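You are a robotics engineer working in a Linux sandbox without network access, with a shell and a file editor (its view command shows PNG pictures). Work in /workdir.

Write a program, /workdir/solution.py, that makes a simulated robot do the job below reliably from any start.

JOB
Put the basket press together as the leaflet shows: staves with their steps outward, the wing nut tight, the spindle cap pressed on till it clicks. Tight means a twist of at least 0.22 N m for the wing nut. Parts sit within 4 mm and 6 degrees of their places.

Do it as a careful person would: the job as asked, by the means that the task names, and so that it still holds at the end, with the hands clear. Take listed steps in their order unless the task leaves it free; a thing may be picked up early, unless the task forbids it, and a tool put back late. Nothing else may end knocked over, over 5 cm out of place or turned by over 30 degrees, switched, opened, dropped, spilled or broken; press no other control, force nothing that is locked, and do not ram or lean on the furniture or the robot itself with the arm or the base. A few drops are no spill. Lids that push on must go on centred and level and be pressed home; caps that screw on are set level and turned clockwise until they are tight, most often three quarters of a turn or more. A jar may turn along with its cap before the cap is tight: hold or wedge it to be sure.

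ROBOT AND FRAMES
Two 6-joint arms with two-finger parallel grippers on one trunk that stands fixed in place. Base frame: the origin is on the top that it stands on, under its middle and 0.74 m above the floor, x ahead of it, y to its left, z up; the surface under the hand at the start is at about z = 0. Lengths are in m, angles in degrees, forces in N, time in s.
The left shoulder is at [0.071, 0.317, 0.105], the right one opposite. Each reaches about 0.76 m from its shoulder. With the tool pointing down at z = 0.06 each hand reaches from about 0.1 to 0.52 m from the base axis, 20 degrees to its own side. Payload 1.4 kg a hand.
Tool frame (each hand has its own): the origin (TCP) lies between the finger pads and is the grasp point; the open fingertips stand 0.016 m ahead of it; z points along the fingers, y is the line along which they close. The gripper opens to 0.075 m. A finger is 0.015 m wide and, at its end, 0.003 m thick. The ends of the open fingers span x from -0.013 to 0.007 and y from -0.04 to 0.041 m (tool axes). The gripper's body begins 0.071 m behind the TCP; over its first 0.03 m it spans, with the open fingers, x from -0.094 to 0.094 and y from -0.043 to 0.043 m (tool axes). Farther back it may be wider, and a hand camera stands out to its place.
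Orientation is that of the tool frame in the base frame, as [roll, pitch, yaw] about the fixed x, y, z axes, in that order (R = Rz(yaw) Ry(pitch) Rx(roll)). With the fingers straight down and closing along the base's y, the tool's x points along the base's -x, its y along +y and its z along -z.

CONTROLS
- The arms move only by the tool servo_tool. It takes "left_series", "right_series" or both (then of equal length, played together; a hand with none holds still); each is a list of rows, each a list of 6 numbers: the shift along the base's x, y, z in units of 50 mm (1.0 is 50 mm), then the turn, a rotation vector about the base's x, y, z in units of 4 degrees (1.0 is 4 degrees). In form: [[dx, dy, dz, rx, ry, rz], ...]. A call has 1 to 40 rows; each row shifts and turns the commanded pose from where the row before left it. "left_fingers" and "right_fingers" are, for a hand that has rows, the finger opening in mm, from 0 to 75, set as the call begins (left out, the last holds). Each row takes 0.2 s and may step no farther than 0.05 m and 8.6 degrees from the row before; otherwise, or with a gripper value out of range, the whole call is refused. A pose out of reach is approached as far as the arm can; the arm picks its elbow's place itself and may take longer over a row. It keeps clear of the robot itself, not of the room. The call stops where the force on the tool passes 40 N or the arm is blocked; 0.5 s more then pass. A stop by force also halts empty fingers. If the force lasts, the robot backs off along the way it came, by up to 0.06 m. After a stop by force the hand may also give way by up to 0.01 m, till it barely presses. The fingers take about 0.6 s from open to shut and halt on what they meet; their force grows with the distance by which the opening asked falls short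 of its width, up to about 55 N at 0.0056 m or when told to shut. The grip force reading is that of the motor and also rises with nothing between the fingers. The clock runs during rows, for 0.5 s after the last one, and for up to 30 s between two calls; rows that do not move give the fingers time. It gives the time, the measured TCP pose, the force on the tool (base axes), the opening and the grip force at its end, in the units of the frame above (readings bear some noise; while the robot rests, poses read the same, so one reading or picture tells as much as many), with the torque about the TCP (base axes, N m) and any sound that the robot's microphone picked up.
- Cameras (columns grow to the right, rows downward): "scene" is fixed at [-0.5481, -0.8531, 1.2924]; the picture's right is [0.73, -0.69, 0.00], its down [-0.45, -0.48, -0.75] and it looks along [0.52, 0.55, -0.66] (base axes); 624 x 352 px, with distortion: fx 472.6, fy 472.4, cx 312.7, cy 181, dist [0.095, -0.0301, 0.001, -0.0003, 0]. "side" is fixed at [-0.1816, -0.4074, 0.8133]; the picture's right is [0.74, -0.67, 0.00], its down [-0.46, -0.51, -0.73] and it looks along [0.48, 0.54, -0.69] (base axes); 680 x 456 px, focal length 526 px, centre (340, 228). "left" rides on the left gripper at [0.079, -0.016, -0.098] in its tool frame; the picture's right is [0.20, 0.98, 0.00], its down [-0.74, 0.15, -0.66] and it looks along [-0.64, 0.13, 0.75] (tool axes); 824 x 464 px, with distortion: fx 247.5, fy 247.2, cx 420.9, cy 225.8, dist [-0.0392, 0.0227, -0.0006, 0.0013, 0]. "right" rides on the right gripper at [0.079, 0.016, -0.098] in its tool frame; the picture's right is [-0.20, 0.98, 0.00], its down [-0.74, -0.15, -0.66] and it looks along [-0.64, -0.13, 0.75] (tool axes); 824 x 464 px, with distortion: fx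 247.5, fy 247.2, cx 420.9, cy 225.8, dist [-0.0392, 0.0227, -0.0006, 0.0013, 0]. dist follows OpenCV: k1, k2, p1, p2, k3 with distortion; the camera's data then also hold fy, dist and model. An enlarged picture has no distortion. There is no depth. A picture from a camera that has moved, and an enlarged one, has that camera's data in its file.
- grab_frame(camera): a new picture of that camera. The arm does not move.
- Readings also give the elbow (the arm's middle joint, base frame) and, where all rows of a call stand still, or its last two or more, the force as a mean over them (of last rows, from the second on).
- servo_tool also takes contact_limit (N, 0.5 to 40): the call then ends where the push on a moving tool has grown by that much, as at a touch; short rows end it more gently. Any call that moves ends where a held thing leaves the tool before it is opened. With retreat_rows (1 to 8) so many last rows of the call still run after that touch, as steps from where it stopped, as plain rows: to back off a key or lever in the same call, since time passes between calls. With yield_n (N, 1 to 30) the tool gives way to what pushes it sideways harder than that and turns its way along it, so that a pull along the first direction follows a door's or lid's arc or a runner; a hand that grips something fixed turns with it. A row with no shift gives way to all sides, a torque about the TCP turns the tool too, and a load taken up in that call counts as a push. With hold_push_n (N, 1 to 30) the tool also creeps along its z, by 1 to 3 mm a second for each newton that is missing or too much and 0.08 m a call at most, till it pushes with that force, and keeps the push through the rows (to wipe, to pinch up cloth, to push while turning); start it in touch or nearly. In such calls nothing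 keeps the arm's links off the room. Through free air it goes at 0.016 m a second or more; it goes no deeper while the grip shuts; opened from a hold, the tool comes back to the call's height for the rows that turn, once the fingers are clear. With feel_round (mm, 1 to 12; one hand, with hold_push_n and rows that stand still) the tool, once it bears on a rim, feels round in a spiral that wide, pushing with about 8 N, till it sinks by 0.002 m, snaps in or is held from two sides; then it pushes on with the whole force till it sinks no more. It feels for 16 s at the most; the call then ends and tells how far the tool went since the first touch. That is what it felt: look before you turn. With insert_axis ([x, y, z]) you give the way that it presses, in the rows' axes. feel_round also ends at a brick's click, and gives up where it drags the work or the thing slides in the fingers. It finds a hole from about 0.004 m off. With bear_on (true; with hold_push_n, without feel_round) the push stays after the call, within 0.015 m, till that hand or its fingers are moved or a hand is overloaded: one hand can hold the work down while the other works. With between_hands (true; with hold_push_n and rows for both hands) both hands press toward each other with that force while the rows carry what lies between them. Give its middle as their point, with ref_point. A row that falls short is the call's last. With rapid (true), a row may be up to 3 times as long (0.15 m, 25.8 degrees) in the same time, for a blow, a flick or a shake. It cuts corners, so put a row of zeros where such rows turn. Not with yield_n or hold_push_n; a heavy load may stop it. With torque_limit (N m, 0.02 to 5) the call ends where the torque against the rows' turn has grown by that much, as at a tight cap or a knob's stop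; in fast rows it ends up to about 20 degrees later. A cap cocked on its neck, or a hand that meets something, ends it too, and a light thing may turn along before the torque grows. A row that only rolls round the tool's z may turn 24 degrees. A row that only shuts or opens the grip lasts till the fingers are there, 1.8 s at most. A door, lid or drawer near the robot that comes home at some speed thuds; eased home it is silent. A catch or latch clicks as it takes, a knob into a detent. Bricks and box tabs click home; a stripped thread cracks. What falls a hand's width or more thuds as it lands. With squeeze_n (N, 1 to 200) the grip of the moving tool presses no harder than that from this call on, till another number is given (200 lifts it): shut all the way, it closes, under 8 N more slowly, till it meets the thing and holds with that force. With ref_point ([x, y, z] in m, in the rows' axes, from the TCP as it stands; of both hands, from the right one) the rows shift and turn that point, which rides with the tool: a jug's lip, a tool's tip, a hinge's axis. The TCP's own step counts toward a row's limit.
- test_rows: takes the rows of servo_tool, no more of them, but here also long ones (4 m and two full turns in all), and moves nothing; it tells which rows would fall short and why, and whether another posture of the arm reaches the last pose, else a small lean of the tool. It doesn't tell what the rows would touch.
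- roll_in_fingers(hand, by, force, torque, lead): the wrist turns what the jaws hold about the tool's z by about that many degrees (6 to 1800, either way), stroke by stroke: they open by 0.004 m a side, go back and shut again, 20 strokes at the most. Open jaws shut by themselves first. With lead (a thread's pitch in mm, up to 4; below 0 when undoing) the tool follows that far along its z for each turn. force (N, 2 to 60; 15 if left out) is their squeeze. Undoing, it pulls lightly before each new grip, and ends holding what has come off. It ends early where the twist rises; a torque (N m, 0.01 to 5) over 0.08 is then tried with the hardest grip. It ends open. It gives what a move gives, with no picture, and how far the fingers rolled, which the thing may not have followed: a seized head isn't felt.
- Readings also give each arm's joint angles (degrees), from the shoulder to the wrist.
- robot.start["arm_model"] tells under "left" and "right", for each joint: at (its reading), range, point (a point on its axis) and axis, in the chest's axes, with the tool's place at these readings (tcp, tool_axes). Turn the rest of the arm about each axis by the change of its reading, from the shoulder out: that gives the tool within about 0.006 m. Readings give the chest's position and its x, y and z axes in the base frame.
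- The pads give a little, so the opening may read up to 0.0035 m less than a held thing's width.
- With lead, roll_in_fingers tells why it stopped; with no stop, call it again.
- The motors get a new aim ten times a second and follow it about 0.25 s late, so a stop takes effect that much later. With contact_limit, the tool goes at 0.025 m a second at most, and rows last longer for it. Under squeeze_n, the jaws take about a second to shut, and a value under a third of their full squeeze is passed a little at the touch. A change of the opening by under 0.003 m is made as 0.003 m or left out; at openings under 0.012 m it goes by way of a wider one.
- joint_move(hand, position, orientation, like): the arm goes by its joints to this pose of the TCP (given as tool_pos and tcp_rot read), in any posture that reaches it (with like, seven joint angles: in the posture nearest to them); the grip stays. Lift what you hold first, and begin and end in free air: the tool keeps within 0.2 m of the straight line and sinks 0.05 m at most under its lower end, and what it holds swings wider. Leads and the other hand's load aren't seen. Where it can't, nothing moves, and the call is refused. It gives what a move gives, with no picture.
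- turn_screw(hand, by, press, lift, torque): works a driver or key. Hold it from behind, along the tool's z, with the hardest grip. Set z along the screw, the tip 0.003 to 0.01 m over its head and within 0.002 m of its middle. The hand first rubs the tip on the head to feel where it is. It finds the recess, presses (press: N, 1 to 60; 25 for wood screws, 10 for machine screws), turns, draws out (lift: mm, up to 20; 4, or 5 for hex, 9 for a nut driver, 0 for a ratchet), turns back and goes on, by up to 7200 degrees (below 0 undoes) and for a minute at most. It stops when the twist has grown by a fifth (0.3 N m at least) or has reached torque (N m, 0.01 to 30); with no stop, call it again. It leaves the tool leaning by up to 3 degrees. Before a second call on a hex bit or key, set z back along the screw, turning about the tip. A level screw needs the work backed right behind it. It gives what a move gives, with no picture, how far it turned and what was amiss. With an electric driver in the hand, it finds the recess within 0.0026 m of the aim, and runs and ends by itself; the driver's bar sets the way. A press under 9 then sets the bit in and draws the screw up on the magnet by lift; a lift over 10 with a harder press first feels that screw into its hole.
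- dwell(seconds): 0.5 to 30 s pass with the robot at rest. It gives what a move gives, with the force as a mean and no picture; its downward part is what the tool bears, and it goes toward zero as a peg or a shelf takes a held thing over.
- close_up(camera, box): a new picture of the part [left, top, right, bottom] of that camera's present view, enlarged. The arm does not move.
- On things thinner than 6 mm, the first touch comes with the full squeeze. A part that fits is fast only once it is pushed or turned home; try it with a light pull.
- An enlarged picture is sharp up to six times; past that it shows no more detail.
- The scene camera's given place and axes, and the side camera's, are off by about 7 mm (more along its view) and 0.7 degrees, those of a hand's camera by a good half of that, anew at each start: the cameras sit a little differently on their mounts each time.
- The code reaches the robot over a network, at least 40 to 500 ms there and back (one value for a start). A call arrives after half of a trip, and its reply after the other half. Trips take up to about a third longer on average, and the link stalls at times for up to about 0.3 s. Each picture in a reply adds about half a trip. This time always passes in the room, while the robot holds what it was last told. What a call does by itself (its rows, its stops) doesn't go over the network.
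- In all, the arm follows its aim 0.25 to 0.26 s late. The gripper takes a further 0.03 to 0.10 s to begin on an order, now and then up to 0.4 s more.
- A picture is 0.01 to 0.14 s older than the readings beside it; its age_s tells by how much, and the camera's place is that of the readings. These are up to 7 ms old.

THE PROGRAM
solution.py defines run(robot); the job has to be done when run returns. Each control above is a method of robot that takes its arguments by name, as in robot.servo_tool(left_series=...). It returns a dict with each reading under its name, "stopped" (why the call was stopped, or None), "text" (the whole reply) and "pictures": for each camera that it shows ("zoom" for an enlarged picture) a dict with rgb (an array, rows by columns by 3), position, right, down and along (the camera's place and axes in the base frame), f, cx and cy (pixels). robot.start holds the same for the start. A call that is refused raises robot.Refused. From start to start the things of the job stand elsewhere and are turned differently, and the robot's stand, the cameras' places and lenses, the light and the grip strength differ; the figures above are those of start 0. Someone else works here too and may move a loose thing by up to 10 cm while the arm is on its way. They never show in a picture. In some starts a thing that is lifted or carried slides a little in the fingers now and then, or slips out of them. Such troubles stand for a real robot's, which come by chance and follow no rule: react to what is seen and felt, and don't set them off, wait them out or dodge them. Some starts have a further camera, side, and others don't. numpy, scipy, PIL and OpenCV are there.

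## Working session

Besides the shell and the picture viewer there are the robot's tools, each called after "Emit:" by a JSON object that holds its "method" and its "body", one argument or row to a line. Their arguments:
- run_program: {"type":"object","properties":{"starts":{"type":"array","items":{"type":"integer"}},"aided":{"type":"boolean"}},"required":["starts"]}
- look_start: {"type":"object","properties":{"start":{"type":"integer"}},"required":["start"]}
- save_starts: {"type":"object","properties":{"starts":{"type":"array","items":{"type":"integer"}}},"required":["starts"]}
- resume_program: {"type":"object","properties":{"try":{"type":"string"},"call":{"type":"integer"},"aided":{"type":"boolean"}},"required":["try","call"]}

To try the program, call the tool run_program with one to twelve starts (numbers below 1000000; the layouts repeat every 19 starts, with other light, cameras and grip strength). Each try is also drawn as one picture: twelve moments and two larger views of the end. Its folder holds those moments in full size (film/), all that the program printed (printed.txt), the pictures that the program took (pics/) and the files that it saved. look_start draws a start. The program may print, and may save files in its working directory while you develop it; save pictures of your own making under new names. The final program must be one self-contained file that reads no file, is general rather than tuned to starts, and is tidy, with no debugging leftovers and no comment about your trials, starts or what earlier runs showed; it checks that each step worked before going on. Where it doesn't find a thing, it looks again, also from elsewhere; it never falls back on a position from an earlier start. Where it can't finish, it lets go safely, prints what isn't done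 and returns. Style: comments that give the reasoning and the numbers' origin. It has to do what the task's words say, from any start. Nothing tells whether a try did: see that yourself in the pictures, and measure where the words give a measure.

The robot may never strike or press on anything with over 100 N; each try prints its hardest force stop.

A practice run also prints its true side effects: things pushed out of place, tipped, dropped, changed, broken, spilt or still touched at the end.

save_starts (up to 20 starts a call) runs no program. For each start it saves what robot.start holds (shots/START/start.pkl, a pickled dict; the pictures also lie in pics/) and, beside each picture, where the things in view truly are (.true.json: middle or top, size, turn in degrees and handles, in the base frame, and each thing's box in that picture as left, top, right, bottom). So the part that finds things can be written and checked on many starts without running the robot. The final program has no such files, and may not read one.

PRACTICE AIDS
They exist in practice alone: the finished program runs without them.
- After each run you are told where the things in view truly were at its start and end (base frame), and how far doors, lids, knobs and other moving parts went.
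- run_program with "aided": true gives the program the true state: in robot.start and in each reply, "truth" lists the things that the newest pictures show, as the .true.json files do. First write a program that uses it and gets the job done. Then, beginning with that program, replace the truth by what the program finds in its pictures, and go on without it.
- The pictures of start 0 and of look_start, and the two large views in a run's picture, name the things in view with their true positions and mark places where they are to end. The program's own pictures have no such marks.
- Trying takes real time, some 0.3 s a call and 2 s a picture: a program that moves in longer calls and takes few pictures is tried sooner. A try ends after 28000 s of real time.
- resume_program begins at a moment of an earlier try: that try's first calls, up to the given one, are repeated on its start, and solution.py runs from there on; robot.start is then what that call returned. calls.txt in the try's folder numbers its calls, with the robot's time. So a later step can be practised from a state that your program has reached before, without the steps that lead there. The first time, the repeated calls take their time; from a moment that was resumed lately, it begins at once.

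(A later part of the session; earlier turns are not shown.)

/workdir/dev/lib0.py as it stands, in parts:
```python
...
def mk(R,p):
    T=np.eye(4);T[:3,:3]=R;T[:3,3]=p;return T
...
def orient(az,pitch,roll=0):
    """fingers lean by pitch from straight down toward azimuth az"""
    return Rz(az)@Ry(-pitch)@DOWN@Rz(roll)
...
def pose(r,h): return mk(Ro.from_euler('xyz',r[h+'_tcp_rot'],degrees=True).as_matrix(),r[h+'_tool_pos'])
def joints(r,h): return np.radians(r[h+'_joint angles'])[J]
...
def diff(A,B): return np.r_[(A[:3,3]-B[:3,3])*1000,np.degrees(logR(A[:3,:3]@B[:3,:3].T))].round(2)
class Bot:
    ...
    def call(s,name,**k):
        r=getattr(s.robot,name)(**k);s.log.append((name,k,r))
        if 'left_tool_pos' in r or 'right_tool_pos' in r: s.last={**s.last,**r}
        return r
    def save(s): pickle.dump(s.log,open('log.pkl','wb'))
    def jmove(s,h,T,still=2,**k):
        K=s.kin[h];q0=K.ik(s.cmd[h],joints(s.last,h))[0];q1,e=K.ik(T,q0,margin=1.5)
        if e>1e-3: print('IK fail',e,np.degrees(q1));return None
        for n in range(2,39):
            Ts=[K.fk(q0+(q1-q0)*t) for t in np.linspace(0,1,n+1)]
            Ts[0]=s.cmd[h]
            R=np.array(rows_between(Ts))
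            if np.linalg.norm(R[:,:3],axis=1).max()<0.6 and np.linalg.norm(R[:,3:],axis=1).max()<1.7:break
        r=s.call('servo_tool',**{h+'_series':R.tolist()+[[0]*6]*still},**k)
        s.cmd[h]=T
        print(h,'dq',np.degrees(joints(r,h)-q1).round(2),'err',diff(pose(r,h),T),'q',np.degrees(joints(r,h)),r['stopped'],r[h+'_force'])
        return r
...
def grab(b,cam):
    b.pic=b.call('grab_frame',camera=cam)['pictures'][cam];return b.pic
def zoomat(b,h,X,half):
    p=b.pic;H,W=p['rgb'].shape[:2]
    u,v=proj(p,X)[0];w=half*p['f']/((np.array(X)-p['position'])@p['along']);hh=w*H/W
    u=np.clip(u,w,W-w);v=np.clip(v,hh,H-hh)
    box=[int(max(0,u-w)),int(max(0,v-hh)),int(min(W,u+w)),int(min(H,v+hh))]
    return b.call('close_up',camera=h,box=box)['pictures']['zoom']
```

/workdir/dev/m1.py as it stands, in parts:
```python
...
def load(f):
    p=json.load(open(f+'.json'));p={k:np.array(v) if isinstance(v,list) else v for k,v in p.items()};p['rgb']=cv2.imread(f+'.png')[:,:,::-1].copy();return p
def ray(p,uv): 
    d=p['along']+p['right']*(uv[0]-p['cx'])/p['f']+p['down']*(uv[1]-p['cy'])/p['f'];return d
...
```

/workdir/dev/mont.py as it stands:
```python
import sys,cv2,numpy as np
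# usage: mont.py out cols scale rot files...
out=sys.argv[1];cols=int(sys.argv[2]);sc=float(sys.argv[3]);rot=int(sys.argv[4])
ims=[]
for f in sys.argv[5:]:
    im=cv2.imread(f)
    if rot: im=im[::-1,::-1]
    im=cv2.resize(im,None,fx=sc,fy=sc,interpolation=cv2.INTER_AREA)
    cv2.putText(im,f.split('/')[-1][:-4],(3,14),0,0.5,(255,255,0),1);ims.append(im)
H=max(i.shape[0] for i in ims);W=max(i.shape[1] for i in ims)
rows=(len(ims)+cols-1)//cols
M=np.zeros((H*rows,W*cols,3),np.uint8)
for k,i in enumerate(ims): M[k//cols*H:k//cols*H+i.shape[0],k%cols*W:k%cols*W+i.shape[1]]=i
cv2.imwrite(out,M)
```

```bash
cd /workdir; d=$(ls -d runs/* | tail -1); cat $d/printed.txt | cut -c1-150; python3 dev/mont.py pics/m.png 2 1 0 $d/pics/*zoom.png
```

```text
left dq [ 0.04  0.89 -0.76  0.71  0.46 -0.62] err [-0.8   1.6  -0.6  -0.38  0.94 -0.43] q [-61.3  -2.4  89.6  74.   86.6 -11.3] None [0.1, 1.0, 0.2]
11.138018337843203 34.535280021611364
left dq [-0.31 -0.    0.01  0.34  0.18 -0.32] err [-1.4   1.3  -0.7   0.16  0.47  0.13] q [-19.9 -20.4 103.1  63.4  85.4  -7.3] None [0.8, 0.8, 0.4]
left dq [-0.21 -0.    0.01  0.34  0.18 -0.12] err [-1.4   0.9  -0.8   0.08  0.46  0.17] q [-19.8 -20.4 103.1  63.4  85.4  -7.1] None [0.1, 0.3, 0.8]
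left dq [-0.2   0.5  -0.76  0.61 -0.48  0.39] err [ 0.6  -0.7   0.7  -0.65  0.21  0.26] q [ -6.6 -29.6 113.5  62.   92.2 -85.7] None [0.5, 0.3, -0.2]
left dq [ 0.04 -0.42  0.47 -0.1   0.24 -0.56] err [-1.9  -0.4  -1.6   0.47  0.23 -0.34] q [-35.1 -26.7 112.5  62.   76.9  69.3] None [-0.7, -0.3, -0.6
left dq [-0.2  -0.56  0.6  -0.35 -0.36  0.55] err [-1.2  -0.4  -0.8  -0.44 -0.23  0.73] q [ 13.  -11.8 106.4  75.1  90.2   3.7] None [-1.2, -0.1, 0.5]
2 1 [-1.7  -1.2  -1.4  -0.44 -0.23  0.53] [ 0.08 -0.64  0.83 -0.51 -0.26  0.66] [0.2, -0.4, -0.5] 26.2
2 1 [-1.2  -1.3  -1.6  -0.44 -0.23  0.53] [ 0.07 -0.54  0.8  -0.57 -0.26  0.66] [-0.5, 0.8, -1.3] 27.0
2 1 [-1.2  -1.3  -1.   -0.44 -0.23  0.53] [ 0.07 -0.52  0.64 -0.44 -0.26  0.66] [-1.1, 0.6, -0.4] 27.8
2 1 [-1.3  -1.2  -1.3  -0.44 -0.23  0.43] [ 0.06 -0.56  0.74 -0.5  -0.28  0.55] [0.1, -0.9, -1.3] 28.6
2 1 [-1.7  -1.1  -1.3  -0.44 -0.23  0.43] [ 0.06 -0.65  0.81 -0.48 -0.28  0.55] [-0.6, 0.9, -1.7] 29.4
2 1 [-1.6  -1.2  -1.2  -0.44 -0.23  0.43] [ 0.08 -0.62  0.77 -0.47 -0.28  0.56] [-0.4, -0.1, -0.5] 30.1
2 1 [-1.8  -1.2  -1.7  -0.44 -0.23  0.43] [ 0.09 -0.68  0.93 -0.57 -0.28  0.58] [-0.3, -0.1, -0.2] 30.9
2 1 [-1.1  -1.2  -1.4  -0.44 -0.23  0.43] [ 0.05 -0.52  0.74 -0.54 -0.28  0.54] [-1.2, -0.2, -1.5] 31.7
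2 1 [-1.5  -1.2  -1.9  -0.42 -0.13  0.43] [ 0.07 -0.54  0.87 -0.55 -0.29  0.56] [0.0, 0.1, -1.2] 32.5
2 1 [-0.8  -1.5  -1.7  -0.44 -0.23  0.43] [ 0.11 -0.46  0.76 -0.62 -0.27  0.59] [-1.2, 0.7, -0.3] 33.3
2 -1 [-0.8  -1.5  -0.7  -0.44 -0.23  0.43] [ 0.11 -0.42  0.49 -0.4  -0.27  0.59] [0.1, 0.1, 0.1] 34.1
2 -1 [-0.7  -1.5   0.3  -0.44 -0.23  0.43] [ 0.1  -0.36  0.21 -0.18 -0.27  0.59] [-0.6, 0.3, -0.6] 34.9
2 -1 [-0.7  -1.5   1.3  -0.44 -0.23  0.43] [ 0.1  -0.31 -0.05  0.05 -0.28  0.59] [-0.6, -0.5, -0.2] 35.7
2 -1 [-0.7  -1.5   2.2  -0.44 -0.23  0.43] [ 0.1  -0.28 -0.29  0.25 -0.28  0.59] [-0.2, 0.1, -0.4] 36.5
2 -1 [-0.8  -1.5   2.9  -0.44 -0.23  0.43] [ 0.1  -0.27 -0.45  0.41 -0.27  0.59] [-1.0, -0.4, 0.7] 37.2
2 -1 [-1.2  -1.4   2.3  -0.41 -0.03  0.43] [ 0.09 -0.21 -0.37  0.45 -0.29  0.58] [0.4, 0.7, 0.3] 38.0
2 -1 [-1.3  -1.4   3.2  -0.41 -0.03  0.43] [ 0.1  -0.19 -0.59  0.66 -0.29  0.59] [-0.4, 1.2, 1.7] 38.8
2 -1 [-1.9  -1.4   1.9  -0.37  0.17  0.43] [ 0.12 -0.19 -0.29  0.55 -0.3   0.61] [0.2, 0.7, 0.9] 39.6
2 -1 [-1.9  -1.4   2.9  -0.37  0.17  0.43] [ 0.12 -0.15 -0.55  0.78 -0.3   0.61] [0.8, -0.1, 0.5] 40.4
2 -1 [-1.2  -1.2   2.8  -0.39  0.07  0.43] [ 0.04 -0.11 -0.55  0.65 -0.31  0.53] [0.5, -0.3, 0.8] 41.2
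2 -1 [-1.3  -1.3   2.2  -0.37  0.17  0.43] [ 0.06 -0.06 -0.45  0.6  -0.31  0.56] [1.2, 0.0, 1.0] 42.0
2 -1 [-1.7  -1.    1.3  -0.34  0.36  0.43] [ 0.   -0.01 -0.28  0.57 -0.33  0.5 ] [-0.2, -0.1, -0.6] 42.8
2 -1 [-1.1  -0.8   1.9  -0.35  0.26  0.43] [-0.07  0.03 -0.46  0.6  -0.34  0.42] [1.2, 0.6, 0.7] 43.5
2 -1 [-1.1  -1.    1.8  -0.35  0.26  0.43] [-0.02  0.04 -0.44  0.58 -0.33  0.47] [0.9, -0.6, -0.1] 44.3
2 1 [-1.3  -1.5   0.9  -0.26  0.25  0.35] [ 0.19 -0.   -0.2   0.39 -0.21  0.58] [-0.4, 0.1, 0.3] 45.1
2 1 [-1.2  -1.   -0.1  -0.26  0.25  0.35] [ 0.06 -0.04  0.06  0.17 -0.23  0.45] [-0.3, 0.5, 0.0] 45.9
2 1 [-1.2  -1.   -1.1  -0.26  0.25  0.35] [ 0.06 -0.07  0.31 -0.06 -0.23  0.45] [0.4, 0.6, -1.0] 46.8
2 1 [-1.2  -1.3  -2.1  -0.26  0.25  0.35] [ 0.13 -0.09  0.56 -0.28 -0.22  0.53] [-1.3, 0.1, -0.2] 47.5
0 1 [-1.7  -1.7  -1.5  -0.27  0.15  0.25] [ 0.27 -0.25  0.54 -0.21 -0.21  0.56] [-0.2, 1.0, -0.2] 48.3
0 1 [-2.6  -1.3  -1.4  -0.27  0.15  0.35] [ 0.22 -0.45  0.68 -0.14 -0.2   0.61] [-0.4, -0.1, -1.0] 49.1
0 1 [-2.9  -1.1  -0.8  -0.39  0.07  0.43] [ 0.11 -0.6   0.67 -0.08 -0.29  0.6 ] [-1.2, -0.5, -0.3] 49.9
0 1 [-3.7  -1.2  -1.3  -0.27  0.15  0.45] [ 0.24 -0.68  0.85 -0.08 -0.18  0.73] [-0.5, 0.7, -0.7] 50.7
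0 1 [-3.   -1.6  -1.   -0.27  0.15  0.35] [ 0.31 -0.51  0.64 -0.05 -0.18  0.7 ] [-1.1, 0.0, 0.3] 51.5
0 1 [-3.3  -1.3  -1.4  -0.24  0.35  0.35] [ 0.24 -0.42  0.66  0.04 -0.21  0.63] [-0.7, 0.5, -1.3] 52.3
0 1 [-3.3  -1.2  -0.9  -0.26  0.25  0.35] [ 0.22 -0.5   0.61  0.07 -0.2   0.61] [-0.8, -0.4, -0.7] 53.1
0 1 [-3.8  -1.3  -1.3  -0.24  0.35  0.25] [ 0.27 -0.52  0.73  0.08 -0.22  0.57] [-1.1, 0.4, 0.1] 53.9
0 1 [-4.8  -1.3  -1.3  -0.24  0.35  0.25] [ 0.32 -0.73  0.9   0.12 -0.21  0.62] [1.0, -0.3, -0.8] 54.6
0 1 [-3.9  -1.7  -1.2  -0.24  0.35  0.25] [ 0.37 -0.51  0.7   0.1  -0.2   0.66] [-0.7, -0.6, -1.2] 55.4
0 -1 [-2.9  -1.7  -1.2  -0.24  0.35  0.25] [ 0.31 -0.31  0.53  0.06 -0.21  0.61] [-0.8, -0.4, -0.3] 56.2
0 -1 [-2.   -1.7  -1.2  -0.24  0.35  0.25] [ 0.27 -0.12  0.38  0.03 -0.22  0.56] [-0.8, -0.2, -0.2] 57.0
0 -1 [-1.   -1.7  -1.2  -0.24  0.35  0.25] [ 0.21  0.09  0.2  -0.01 -0.23  0.51] [0.9, -0.8, -0.5] 57.8
0 -1 [-0.1  -2.   -1.2  -0.24  0.35  0.15] [ 0.24  0.29  0.04 -0.05 -0.24  0.44] [-0.2, -0.2, -0.3] 58.6
0 -1 [ 0.7  -2.1  -0.7  -0.27  0.15  0.15] [ 0.23  0.3  -0.08 -0.13 -0.23  0.42] [0.7, 0.1, 1.6] 59.4
0 -1 [ 0.8  -1.7   0.   -0.29  0.05  0.15] [ 0.13  0.23 -0.19 -0.06 -0.24  0.33] [0.5, -0.9, 0.7] 60.1
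0 -1 [ 1.5  -1.6   0.2  -0.31 -0.05  0.15] [ 0.08  0.29 -0.28 -0.13 -0.25  0.27] [0.7, 0.3, -0.2] 60.9
0 -1 [ 1.7  -2.    0.6  -0.33 -0.15  0.05] [ 0.17  0.28 -0.36 -0.13 -0.24  0.27] [1.2, -0.1, 0.5] 61.7
0 -1 [ 2.7  -2.    0.6  -0.33 -0.15  0.05] [ 0.12  0.48 -0.53 -0.17 -0.25  0.21] [1.1, 0.6, -0.4] 62.5
0 -1 [ 2.3  -1.7   1.   -0.36 -0.34  0.05] [ 0.08  0.22 -0.4  -0.23 -0.25  0.17] [0.1, -0.9, 1.3] 63.3
0 -1 [ 2.9  -1.7   0.2  -0.34 -0.24  0.05] [ 0.04  0.41 -0.37 -0.35 -0.26  0.13] [0.4, -0.1, 1.0] 64.1
0 -1 [ 2.8  -1.5   1.1  -0.38 -0.44  0.05] [ 0.    0.22 -0.43 -0.31 -0.25  0.1 ] [-0.1, -0.2, 0.7] 64.9
0 -1 [ 2.   -1.2   0.2  -0.34 -0.24  0.05] [-0.03  0.19 -0.2  -0.31 -0.27  0.06] [0.1, 0.8, 0.0] 65.7
0 -1 [ 2.8  -1.2   0.4  -0.36 -0.34  0.05] [-0.08  0.28 -0.31 -0.39 -0.27  0.02] [0.1, -0.1, 0.7] 66.5
0 1 [ 1.8  -1.2   0.4  -0.36 -0.34  0.05] [-0.02  0.07 -0.14 -0.34 -0.26  0.08] [0.2, 0.5, -0.3] 67.2
0 1 [ 0.8  -1.3   0.4  -0.36 -0.34 -0.05] [ 0.07 -0.14  0.02 -0.3  -0.26  0.07] [-0.1, 0.3, 0.7] 68.0
0 1 [-0.1  -1.1   0.4  -0.36 -0.34  0.05] [ 0.07 -0.33  0.17 -0.25 -0.25  0.16] [-0.3, -0.5, -0.2] 68.8
0 1 [-1.1  -1.1   0.4  -0.36 -0.34  0.05] [ 0.13 -0.54  0.33 -0.21 -0.24  0.22] [-1.1, 0.6, -0.4] 69.6
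1 1 [-0.8  -1.3   0.5  -0.36 -0.34  0.15] [ 0.15 -0.47  0.25 -0.2  -0.21  0.34] [0.4, -0.1, -0.2] 70.4
1 1 [-0.8  -2.    0.5  -0.36 -0.34  0.25] [ 0.31 -0.43  0.23 -0.2  -0.17  0.6 ] [-0.1, -1.1, -0.5] 71.2
1 1 [-0.7  -2.5   0.2  -0.36 -0.34  0.25] [ 0.43 -0.4   0.27 -0.28 -0.15  0.71] [-0.2, -0.1, -0.6] 72.0
1 1 [-0.5  -2.1   0.3  -0.26 -0.36  0.36] [ 0.38 -0.37  0.22 -0.25 -0.04  0.77] [-0.6, -0.2, -0.5] 72.8
1 1 [-0.1  -2.    0.3  -0.26 -0.36  0.36] [ 0.34 -0.29  0.16 -0.27 -0.05  0.72] [-1.0, -0.7, 0.1] 73.5
1 1 [-0.1  -2.7   0.3  -0.26 -0.36  0.36] [ 0.51 -0.26  0.14 -0.28 -0.02  0.89] [-0.8, -0.4, 0.6] 74.3
1 1 [ 0.1  -2.    0.5  -0.17 -0.38  0.38] [ 0.4  -0.24  0.07 -0.23  0.05  0.78] [0.2, -0.6, 0.2] 75.1
1 1 [ 0.2  -2.5   0.3  -0.17 -0.38  0.28] [ 0.52 -0.21  0.09 -0.28  0.06  0.81] [0.1, -0.1, 0.6] 75.9
1 1 [ 0.5  -2.5   0.3  -0.07 -0.39  0.3 ] [ 0.58 -0.14  0.04 -0.29  0.17  0.86] [-0.1, 0.7, 0.1] 76.7
1 1 [ 0.9  -1.9   0.4  -0.07 -0.39  0.3 ] [ 0.41 -0.08 -0.03 -0.29  0.13  0.7 ] [-0.2, 0.5, -0.2] 77.5
1 -1 [ 0.8  -1.1   0.4  -0.07 -0.39  0.3 ] [ 0.22 -0.14  0.01 -0.27  0.1   0.51] [0.7, -0.1, -0.1] 78.3
1 -1 [ 0.7  -0.5   0.4  -0.07 -0.39  0.2 ] [ 0.08 -0.18  0.05 -0.27  0.06  0.28] [0.5, 0.3, -0.5] 79.2
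1 -1 [ 0.6   0.1   0.4  -0.07 -0.39  0.1 ] [-0.05 -0.23  0.09 -0.26  0.02  0.04] [-1.4, 0.6, -0.1] 80.0
1 -1 [ 0.6   1.    0.4  -0.07 -0.39  0.1 ] [-0.27 -0.27  0.12 -0.25 -0.02 -0.17] [0.5, -0.8, 0.5] 80.8
1 -1 [ 0.4   0.5   0.2  -0.07 -0.39 -0.1 ] [-0.13 -0.3   0.19 -0.29 -0.03 -0.23] [-0.9, 0.1, -0.5] 81.5
1 -1 [ 0.2   0.    0.4  -0.07 -0.39 -0.1 ] [ 0.01 -0.31  0.15 -0.24 -0.   -0.09] [0.6, 0.7, -0.1] 82.3
1 -1 [ 0.1   0.5   0.4  -0.17 -0.38 -0.12] [-0.18 -0.36  0.19 -0.24 -0.14 -0.28] [-0.8, 0.5, 0.3] 83.1
1 -1 [-0.5  -0.1   0.4  -0.17 -0.38 -0.12] [-0.   -0.45  0.26 -0.21 -0.1  -0.1 ] [0.2, 0.4, 0.4] 83.9
1 -1 [-0.5   0.1   0.4  -0.26 -0.36 -0.14] [-0.12 -0.47  0.28 -0.22 -0.22 -0.22] [-0.1, 0.6, 0.1] 84.7
1 -1 [-0.5  -0.3   0.3  -0.25 -0.26 -0.14] [-0.03 -0.36  0.22 -0.16 -0.21 -0.13] [0.1, -0.3, -0.9] 85.5
1 -1 [-0.9  -0.5   0.3  -0.25 -0.26 -0.14] [ 0.05 -0.44  0.27 -0.15 -0.19 -0.05] [-0.5, 0.0, -1.1] 86.3
1 -1 [-0.9   0.1   0.3  -0.34 -0.24 -0.15] [-0.17 -0.47  0.3  -0.15 -0.33 -0.27] [-0.9, 0.0, -0.7] 87.1
1 -1 [-1.1  -0.3   0.2  -0.34 -0.24 -0.15] [-0.06 -0.5   0.35 -0.17 -0.31 -0.16] [-0.5, -0.1, -0.9] 87.9
1 -1 [-1.4  -0.2   0.2  -0.34 -0.24 -0.15] [-0.06 -0.57  0.4  -0.16 -0.31 -0.16] [-0.8, 0.2, -0.4] 88.6
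1 1 [-1.4  -1.2   0.2  -0.34 -0.24 -0.15] [ 0.18 -0.51  0.36 -0.16 -0.26  0.08] [-0.9, 0.1, 0.1] 89.4
1 1 [-1.3  -1.4   0.1  -0.34 -0.24 -0.05] [ 0.22 -0.49  0.36 -0.19 -0.24  0.21] [0.1, -0.9, -0.2] 90.2
1 1 [-1.2  -2.    0.1  -0.34 -0.24  0.05] [ 0.35 -0.44  0.32 -0.2  -0.2   0.44] [-0.7, 0.0, 0.8] 91.0
1 1 [-1.   -2.3   0.   -0.34 -0.24  0.15] [ 0.4  -0.38  0.3  -0.23 -0.18  0.59] [-0.3, -0.5, 0.3] 91.8
[-0.9  -2.2   0.1  -0.34 -0.24  0.15]
```

View /workdir/pics/m.png

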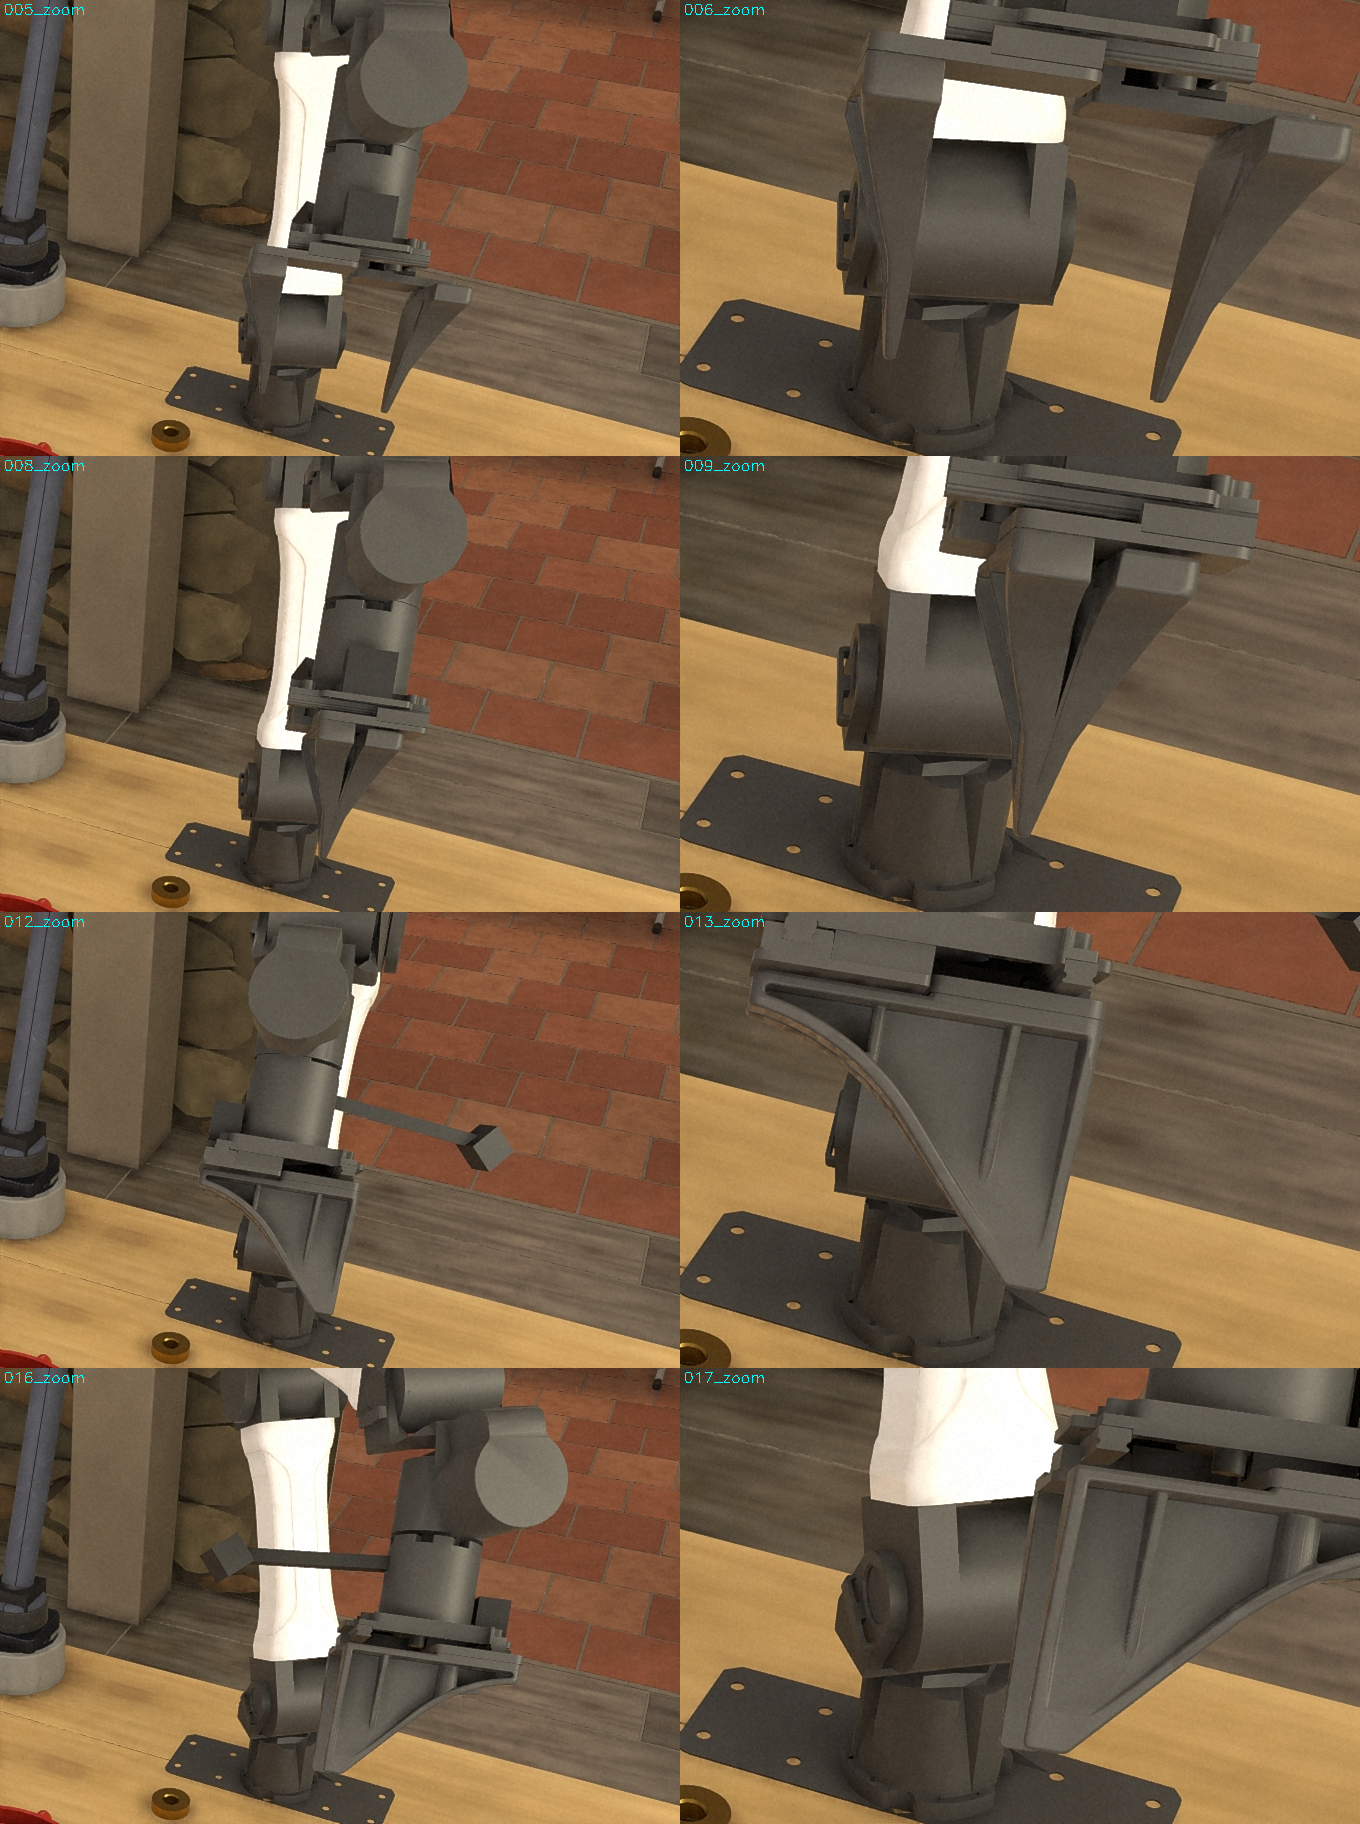

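```bash
cd /workdir; cat > dev/m2.py <<'EOF'
import sys;sys.path.insert(0,'dev')
from m1 import *
log=pickle.load(open('runs/005_start17/log.pkl','rb'))
last=None;Z=[]
for n,k,r in log:
    if 'left_tool_pos' in r: last=r
    if n=='close_up': Z.append((r['pictures']['zoom'],pose(last,'left')))
def onplane(i,uv,ax,val):
    p,T=Z[i];d=T[:3,:3].T@ray(p,uv);o=T[:3,:3].T@(p['position']-T[:3,3]);return (o+d*(val-o[ax])/d[ax])*1000
print('side profile')
for uv,y in(((325,372),.002),((364,378),.002),((423,105),.02),((425,85),.02),((68,100),.02),((73,57),.02),((125,125),.02),((175,162),.017),((235,240),.01),((280,305),.006),((85,10),.04),((430,55),.04)):
    print(uv,onplane(5,uv,1,y).round(1),onplane(5,uv,1,-y).round(1))
print('wide')
for uv in((485,235),(512,240),(490,260),(465,233),(248,100),(297,78),(367,68),(215,190),(248,190),(335,180),(256,128),(332,148)):
    print(uv,onplane(4,uv,1,0).round(1))
print('front')
for uv,x in(((206,358),0),((216,358),0),((471,400),0),((486,401),0),((262,62),-.09),((190,55),-.09),((595,115),-.09),((672,127),-.09),((665,163),-.09),((545,280),-.03),((190,225),-.03),((228,228),-.03),((185,33),-.07),((580,45),-.07)):
    print(uv,onplane(1,uv,0,x).round(1))
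EOF
python3 dev/m2.py
```

```text
side profile
(325, 372) [ 3.   2.  11.9] [ 3.1 -2.  12. ]
(364, 378) [14.3  2.  11.7] [14.4 -2.  11.8]
(423, 105) [ 16.5  20.  -68.6] [ 17.7 -20.  -71.7]
(425, 85) [ 16.1  20.  -74.3] [ 17.3 -20.  -77.7]
(68, 100) [-83.3  20.  -54.3] [-87.  -20.  -56.7]
(73, 57) [-84.1  20.  -67. ] [-87.8 -20.  -70. ]
(125, 125) [-65.7  20.  -49.7] [-68.5 -20.  -51.8]
(175, 162) [-49.7  17.  -41.4] [-51.5 -17.  -42.9]
(235, 240) [-29.   10.  -21.9] [-29.5 -10.  -22.3]
(280, 305) [-13.1   6.   -5.3] [-13.1  -6.   -5.3]
(85, 10) [-81.1  40.  -79.4] [-88.4 -40.  -86.8]
(430, 55) [ 15.4  40.  -81.1] [ 17.7 -40.  -88.7]
wide
(485, 235) [  88.     0.  -108.9]
(512, 240) [ 104.4    0.  -108.2]
(490, 260) [ 93.7   0.  -93.8]
(465, 233) [  76.     0.  -108.4]
(248, 100) [ -72.8    0.  -174.8]
(297, 78) [ -44.     0.  -192.9]
(367, 68) [  -1.4    0.  -204.5]
(215, 190) [ -83.9    0.  -113.3]
(248, 190) [ -62.6    0.  -116.3]
(335, 180) [  -8.8    0.  -130.5]
(256, 128) [ -64.5    0.  -157.2]
(332, 148) [ -14.2    0.  -150.7]
front
(206, 358) [  0.  -34.2  13.4]
(216, 358) [  0.  -31.3  12.9]
(471, 400) [ 0.  42.8 12.9]
(486, 401) [ 0.  47.  12.5]
(262, 62) [-90.  -28.9 -69. ]
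(190, 55) [-90.  -47.9 -68.1]
(595, 115) [-90.   56.7 -67.3]
(672, 127) [-90.   75.9 -67. ]
(665, 163) [-90.   75.7 -57.5]
(545, 280) [-30.   55.5 -24.4]
(190, 225) [-30.  -43.7 -24.5]
(228, 228) [-30.  -32.9 -25.3]
(185, 33) [-70.  -51.4 -75.6]
(580, 45) [-70.   51.5 -86.7]
```

```bash
cd /workdir; cat > dev/e4.py <<'EOF'
def view(b,h,X,az,pitch,dist,alpha,half,roll=0,**k):
    R=orient(az,pitch,roll);c=np.array([0.079,-0.016 if h=='left' else 0.016,-0.098])
    d=np.array([-np.sin(np.radians(alpha)),-c[1]/dist,np.cos(np.radians(alpha))]);d/=np.linalg.norm(d)
    T=mk(R,np.array(X)-R@(c+d*dist));print('tcp',T[:3,3])
    if b.jmove(h,T,**k) is None: return
    grab(b,h);zoomat(b,h,X,half)
def run(robot):
    b=Bot(robot)
    th={}
    for t in robot.start['truth'] if isinstance(robot.start['truth'],list) else robot.start['truth']['things']: th.setdefault(t['name'],[]).append(t)
    C={k:np.array(v[0]['centre']) for k,v in th.items()}
    h='right'
    b.jmove(h,mk(orient(0,20),[0.33,-0.3,0.18]))
    for az,p,d,a in((-30,5,.24,22),(30,10,.25,25),(70,15,.26,28)): view(b,h,C['press plate'],az,p,d+.02,a,.12)
    b.jmove(h,mk(orient(0,20),[0.33,-0.3,0.18]))
    for az,p,d,a in((-30,0,.2,12),(30,20,.22,25),(0,30,.24,25)): view(b,h,C['drain plate'],az,p,d,a,.1)
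    for az,p,d,a in((40,10,.24,15),(70,20,.26,22),(20,25,.26,20)): view(b,h,C['narrow hoop'],az,p,d,a,.16)
    b.jmove(h,mk(orient(60,20),[0.25,-0.1,0.18]))
    for az,p,d,a in((40,0,.24,15),(70,20,.26,22),(100,25,.26,20)): view(b,h,C['wide hoop'],az,p,d,a,.16)
    b.jmove(h,mk(orient(0,20),[0.33,-0.3,0.18]))
    h='left'
    b.jmove(h,mk(orient(50,20),[0.2,0.55,0.2]))
    for n in('spindle cap','wing nut','thrust collar'):
        c=C[n];a0=np.degrees(np.arctan2(c[1]-.3,c[0]-.06))
        for az,p,d,a in((a0-50,0,.19,15),(a0,10,.2,25),(a0+50,10,.2,28)): view(b,h,c,az,p,d,a,.07)
    b.jmove(h,mk(orient(0,20),[0.22,0.35,0.18]))
    S=np.array([t['centre'] for t in th['beech stave']]);c=S.mean(0)
    for az,p,d,a in((0,10,.25,22),(40,15,.25,22),(80,10,.25,25),(-45,15,.26,22)):
        view(b,h,c,az,p,d,a,.16)
        k=np.argmin(np.linalg.norm(S-b.pic['position'],axis=1));zoomat(b,h,S[k],.09)
    b.jmove(h,mk(orient(0,15),[0.25,0.25,0.18]))
    for w in(75,50,25,0):
        b.call('servo_tool',left_series=[[0]*6]*5,left_fingers=w,right_series=[[0]*6]*5,right_fingers=w)
        for h in('left','right'): grab(b,h);b.call('close_up',camera=h,box=[260,130,600,320])
    b.save()
EOF
python3 - <<'EOF'
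s=open('/workdir/dev/lib0.py').read()
s=s.replace("""print(h,'dq',np.degrees(joints(r,h)-q1).round(2),'err',diff(pose(r,h),T),'q',np.degrees(joints(r,h)),r['stopped'],r[h+'_force'])""","""if r['stopped']: print(h,r['stopped'])""")
s=s.replace("print('tcp',T[:3,3])","")
open('/workdir/dev/lib0.py','w').write(s)
EOF
sed -i "s/;print('tcp',T\[:3,3\])//" dev/e4.py
cat dev/lib0.py dev/e4.py > solution.py; python3 -c "
import pickle
l=pickle.load(open('runs/005_start17/log.pkl','rb'));t=l[0][2]['truth'];print(type(t),str(t)[:300])"
```

```text
<class 'list'> [{'name': 'drain plate', 'centre': [0.312, -0.225, 0.011], 'size': [0.073, 0.073, 0.022], 'yaw': -94.0, 'tilt': 0, 'foot_top_z': [0.0, 0.022]}, {'name': 'beech stave', 'centre': [0.313, 0.491, 0.053], 'size': [0.031, 0.016, 0.095], 'yaw': 108.0, 'tilt': 1, 'foot_top_z': [0.006, 0.101]}, {'name': 'be
```

Emit:
{"method": "run_program", "body": {
  "starts": [9],
  "aided": true
}}

```text
start 9: the program ran to its end; ended at 94 s after 88 calls; force stops 0; side effects: none; picture: runs/006_start9/film.png
truly, at the start (base frame, m): drain plate middle [0.356, -0.211, 0.011], turned -92.0 degrees; beech stave middle [0.31, 0.557, 0.053], turned 90.0 degrees; beech stave middle [0.31, 0.495, 0.053], turned 90.0 degrees; beech stave middle [0.31, 0.433, 0.053], turned 90.0 degrees; beech stave middle [0.31, 0.371, 0.053], turned 90.0 degrees; beech stave middle [0.387, 0.557, 0.053], turned -90.0 degrees; beech stave middle [0.387, 0.495, 0.053], turned -90.0 degrees; beech stave middle [0.387, 0.433, 0.053], turned -90.0 degrees; beech stave middle [0.386, 0.371, 0.053], turned -90.0 degrees; wide hoop middle [0.198, 0.02, 0.007], turned -76.0 degrees; narrow hoop middle [0.425, -0.007, 0.007], turned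 -55.0 degrees; press plate middle [0.511, -0.208, 0.044], turned -86.0 degrees; thrust collar middle [0.198, 0.18, 0.005], turned -94.0 degrees; wing nut middle [0.186, 0.309, 0.013], turned -76.0 degrees; spindle cap middle [0.228, 0.477, 0.011], turned -93.0 degrees; stave holder middle [0.348, 0.464, 0.01], turned -90.0 degrees
truly, at the end (base frame, m): drain plate middle [0.356, -0.211, 0.011], turned -92.0 degrees; beech stave middle [0.31, 0.557, 0.053], turned 90.0 degrees; beech stave middle [0.31, 0.495, 0.053], turned 90.0 degrees; beech stave middle [0.31, 0.433, 0.053], turned 90.0 degrees; beech stave middle [0.31, 0.371, 0.053], turned 90.0 degrees; beech stave middle [0.387, 0.557, 0.053], turned -90.0 degrees; beech stave middle [0.387, 0.495, 0.053], turned -90.0 degrees; beech stave middle [0.387, 0.433, 0.053], turned -90.0 degrees; beech stave middle [0.386, 0.371, 0.053], turned -90.0 degrees; wide hoop middle [0.198, 0.02, 0.007], turned -76.0 degrees; narrow hoop middle [0.425, -0.007, 0.007], turned -55.0 degrees; press plate middle [0.511, -0.208, 0.044], turned -86.0 degrees; thrust collar middle [0.198, 0.18, 0.005], turned -94.0 degrees; wing nut middle [0.186, 0.309, 0.013], turned -76.0 degrees; spindle cap middle [0.228, 0.477, 0.011], turned -93.0 degrees; tea light middle [0.31, -0.59, 0.028], turned 153.0 degrees
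IK fail 0.09826498739605588 [11.6112 52.6203 11.3577 86.5    93.2988 41.5273]
IK fail 0.03856905998510017 [  9.5616  37.2718  39.8457  86.5     86.5233 -20.1551]
IK fail 0.06621301518118652 [  1.0835  39.8325  36.1811  86.5     76.0258 -68.2426]
IK fail 0.02634428728051544 [38.7741 62.5167  3.5    86.5    89.7866 -1.2092]
IK fail 0.006144062500415006 [62.7754 31.1871 61.1967 86.5    89.9987 22.7735]
IK fail 0.02361967750747124 [-39.1387  12.5179  75.14    86.5     75.0766 -83.9351]
```

```bash
cd /workdir; ls runs/006_start9/pics/*zoom.png | wc -l; python3 dev/mont.py pics/m.png 3 0.75 1 $(ls runs/006_start9/pics/*zoom.png | sed -n 1,21p)
```

```text
31
```

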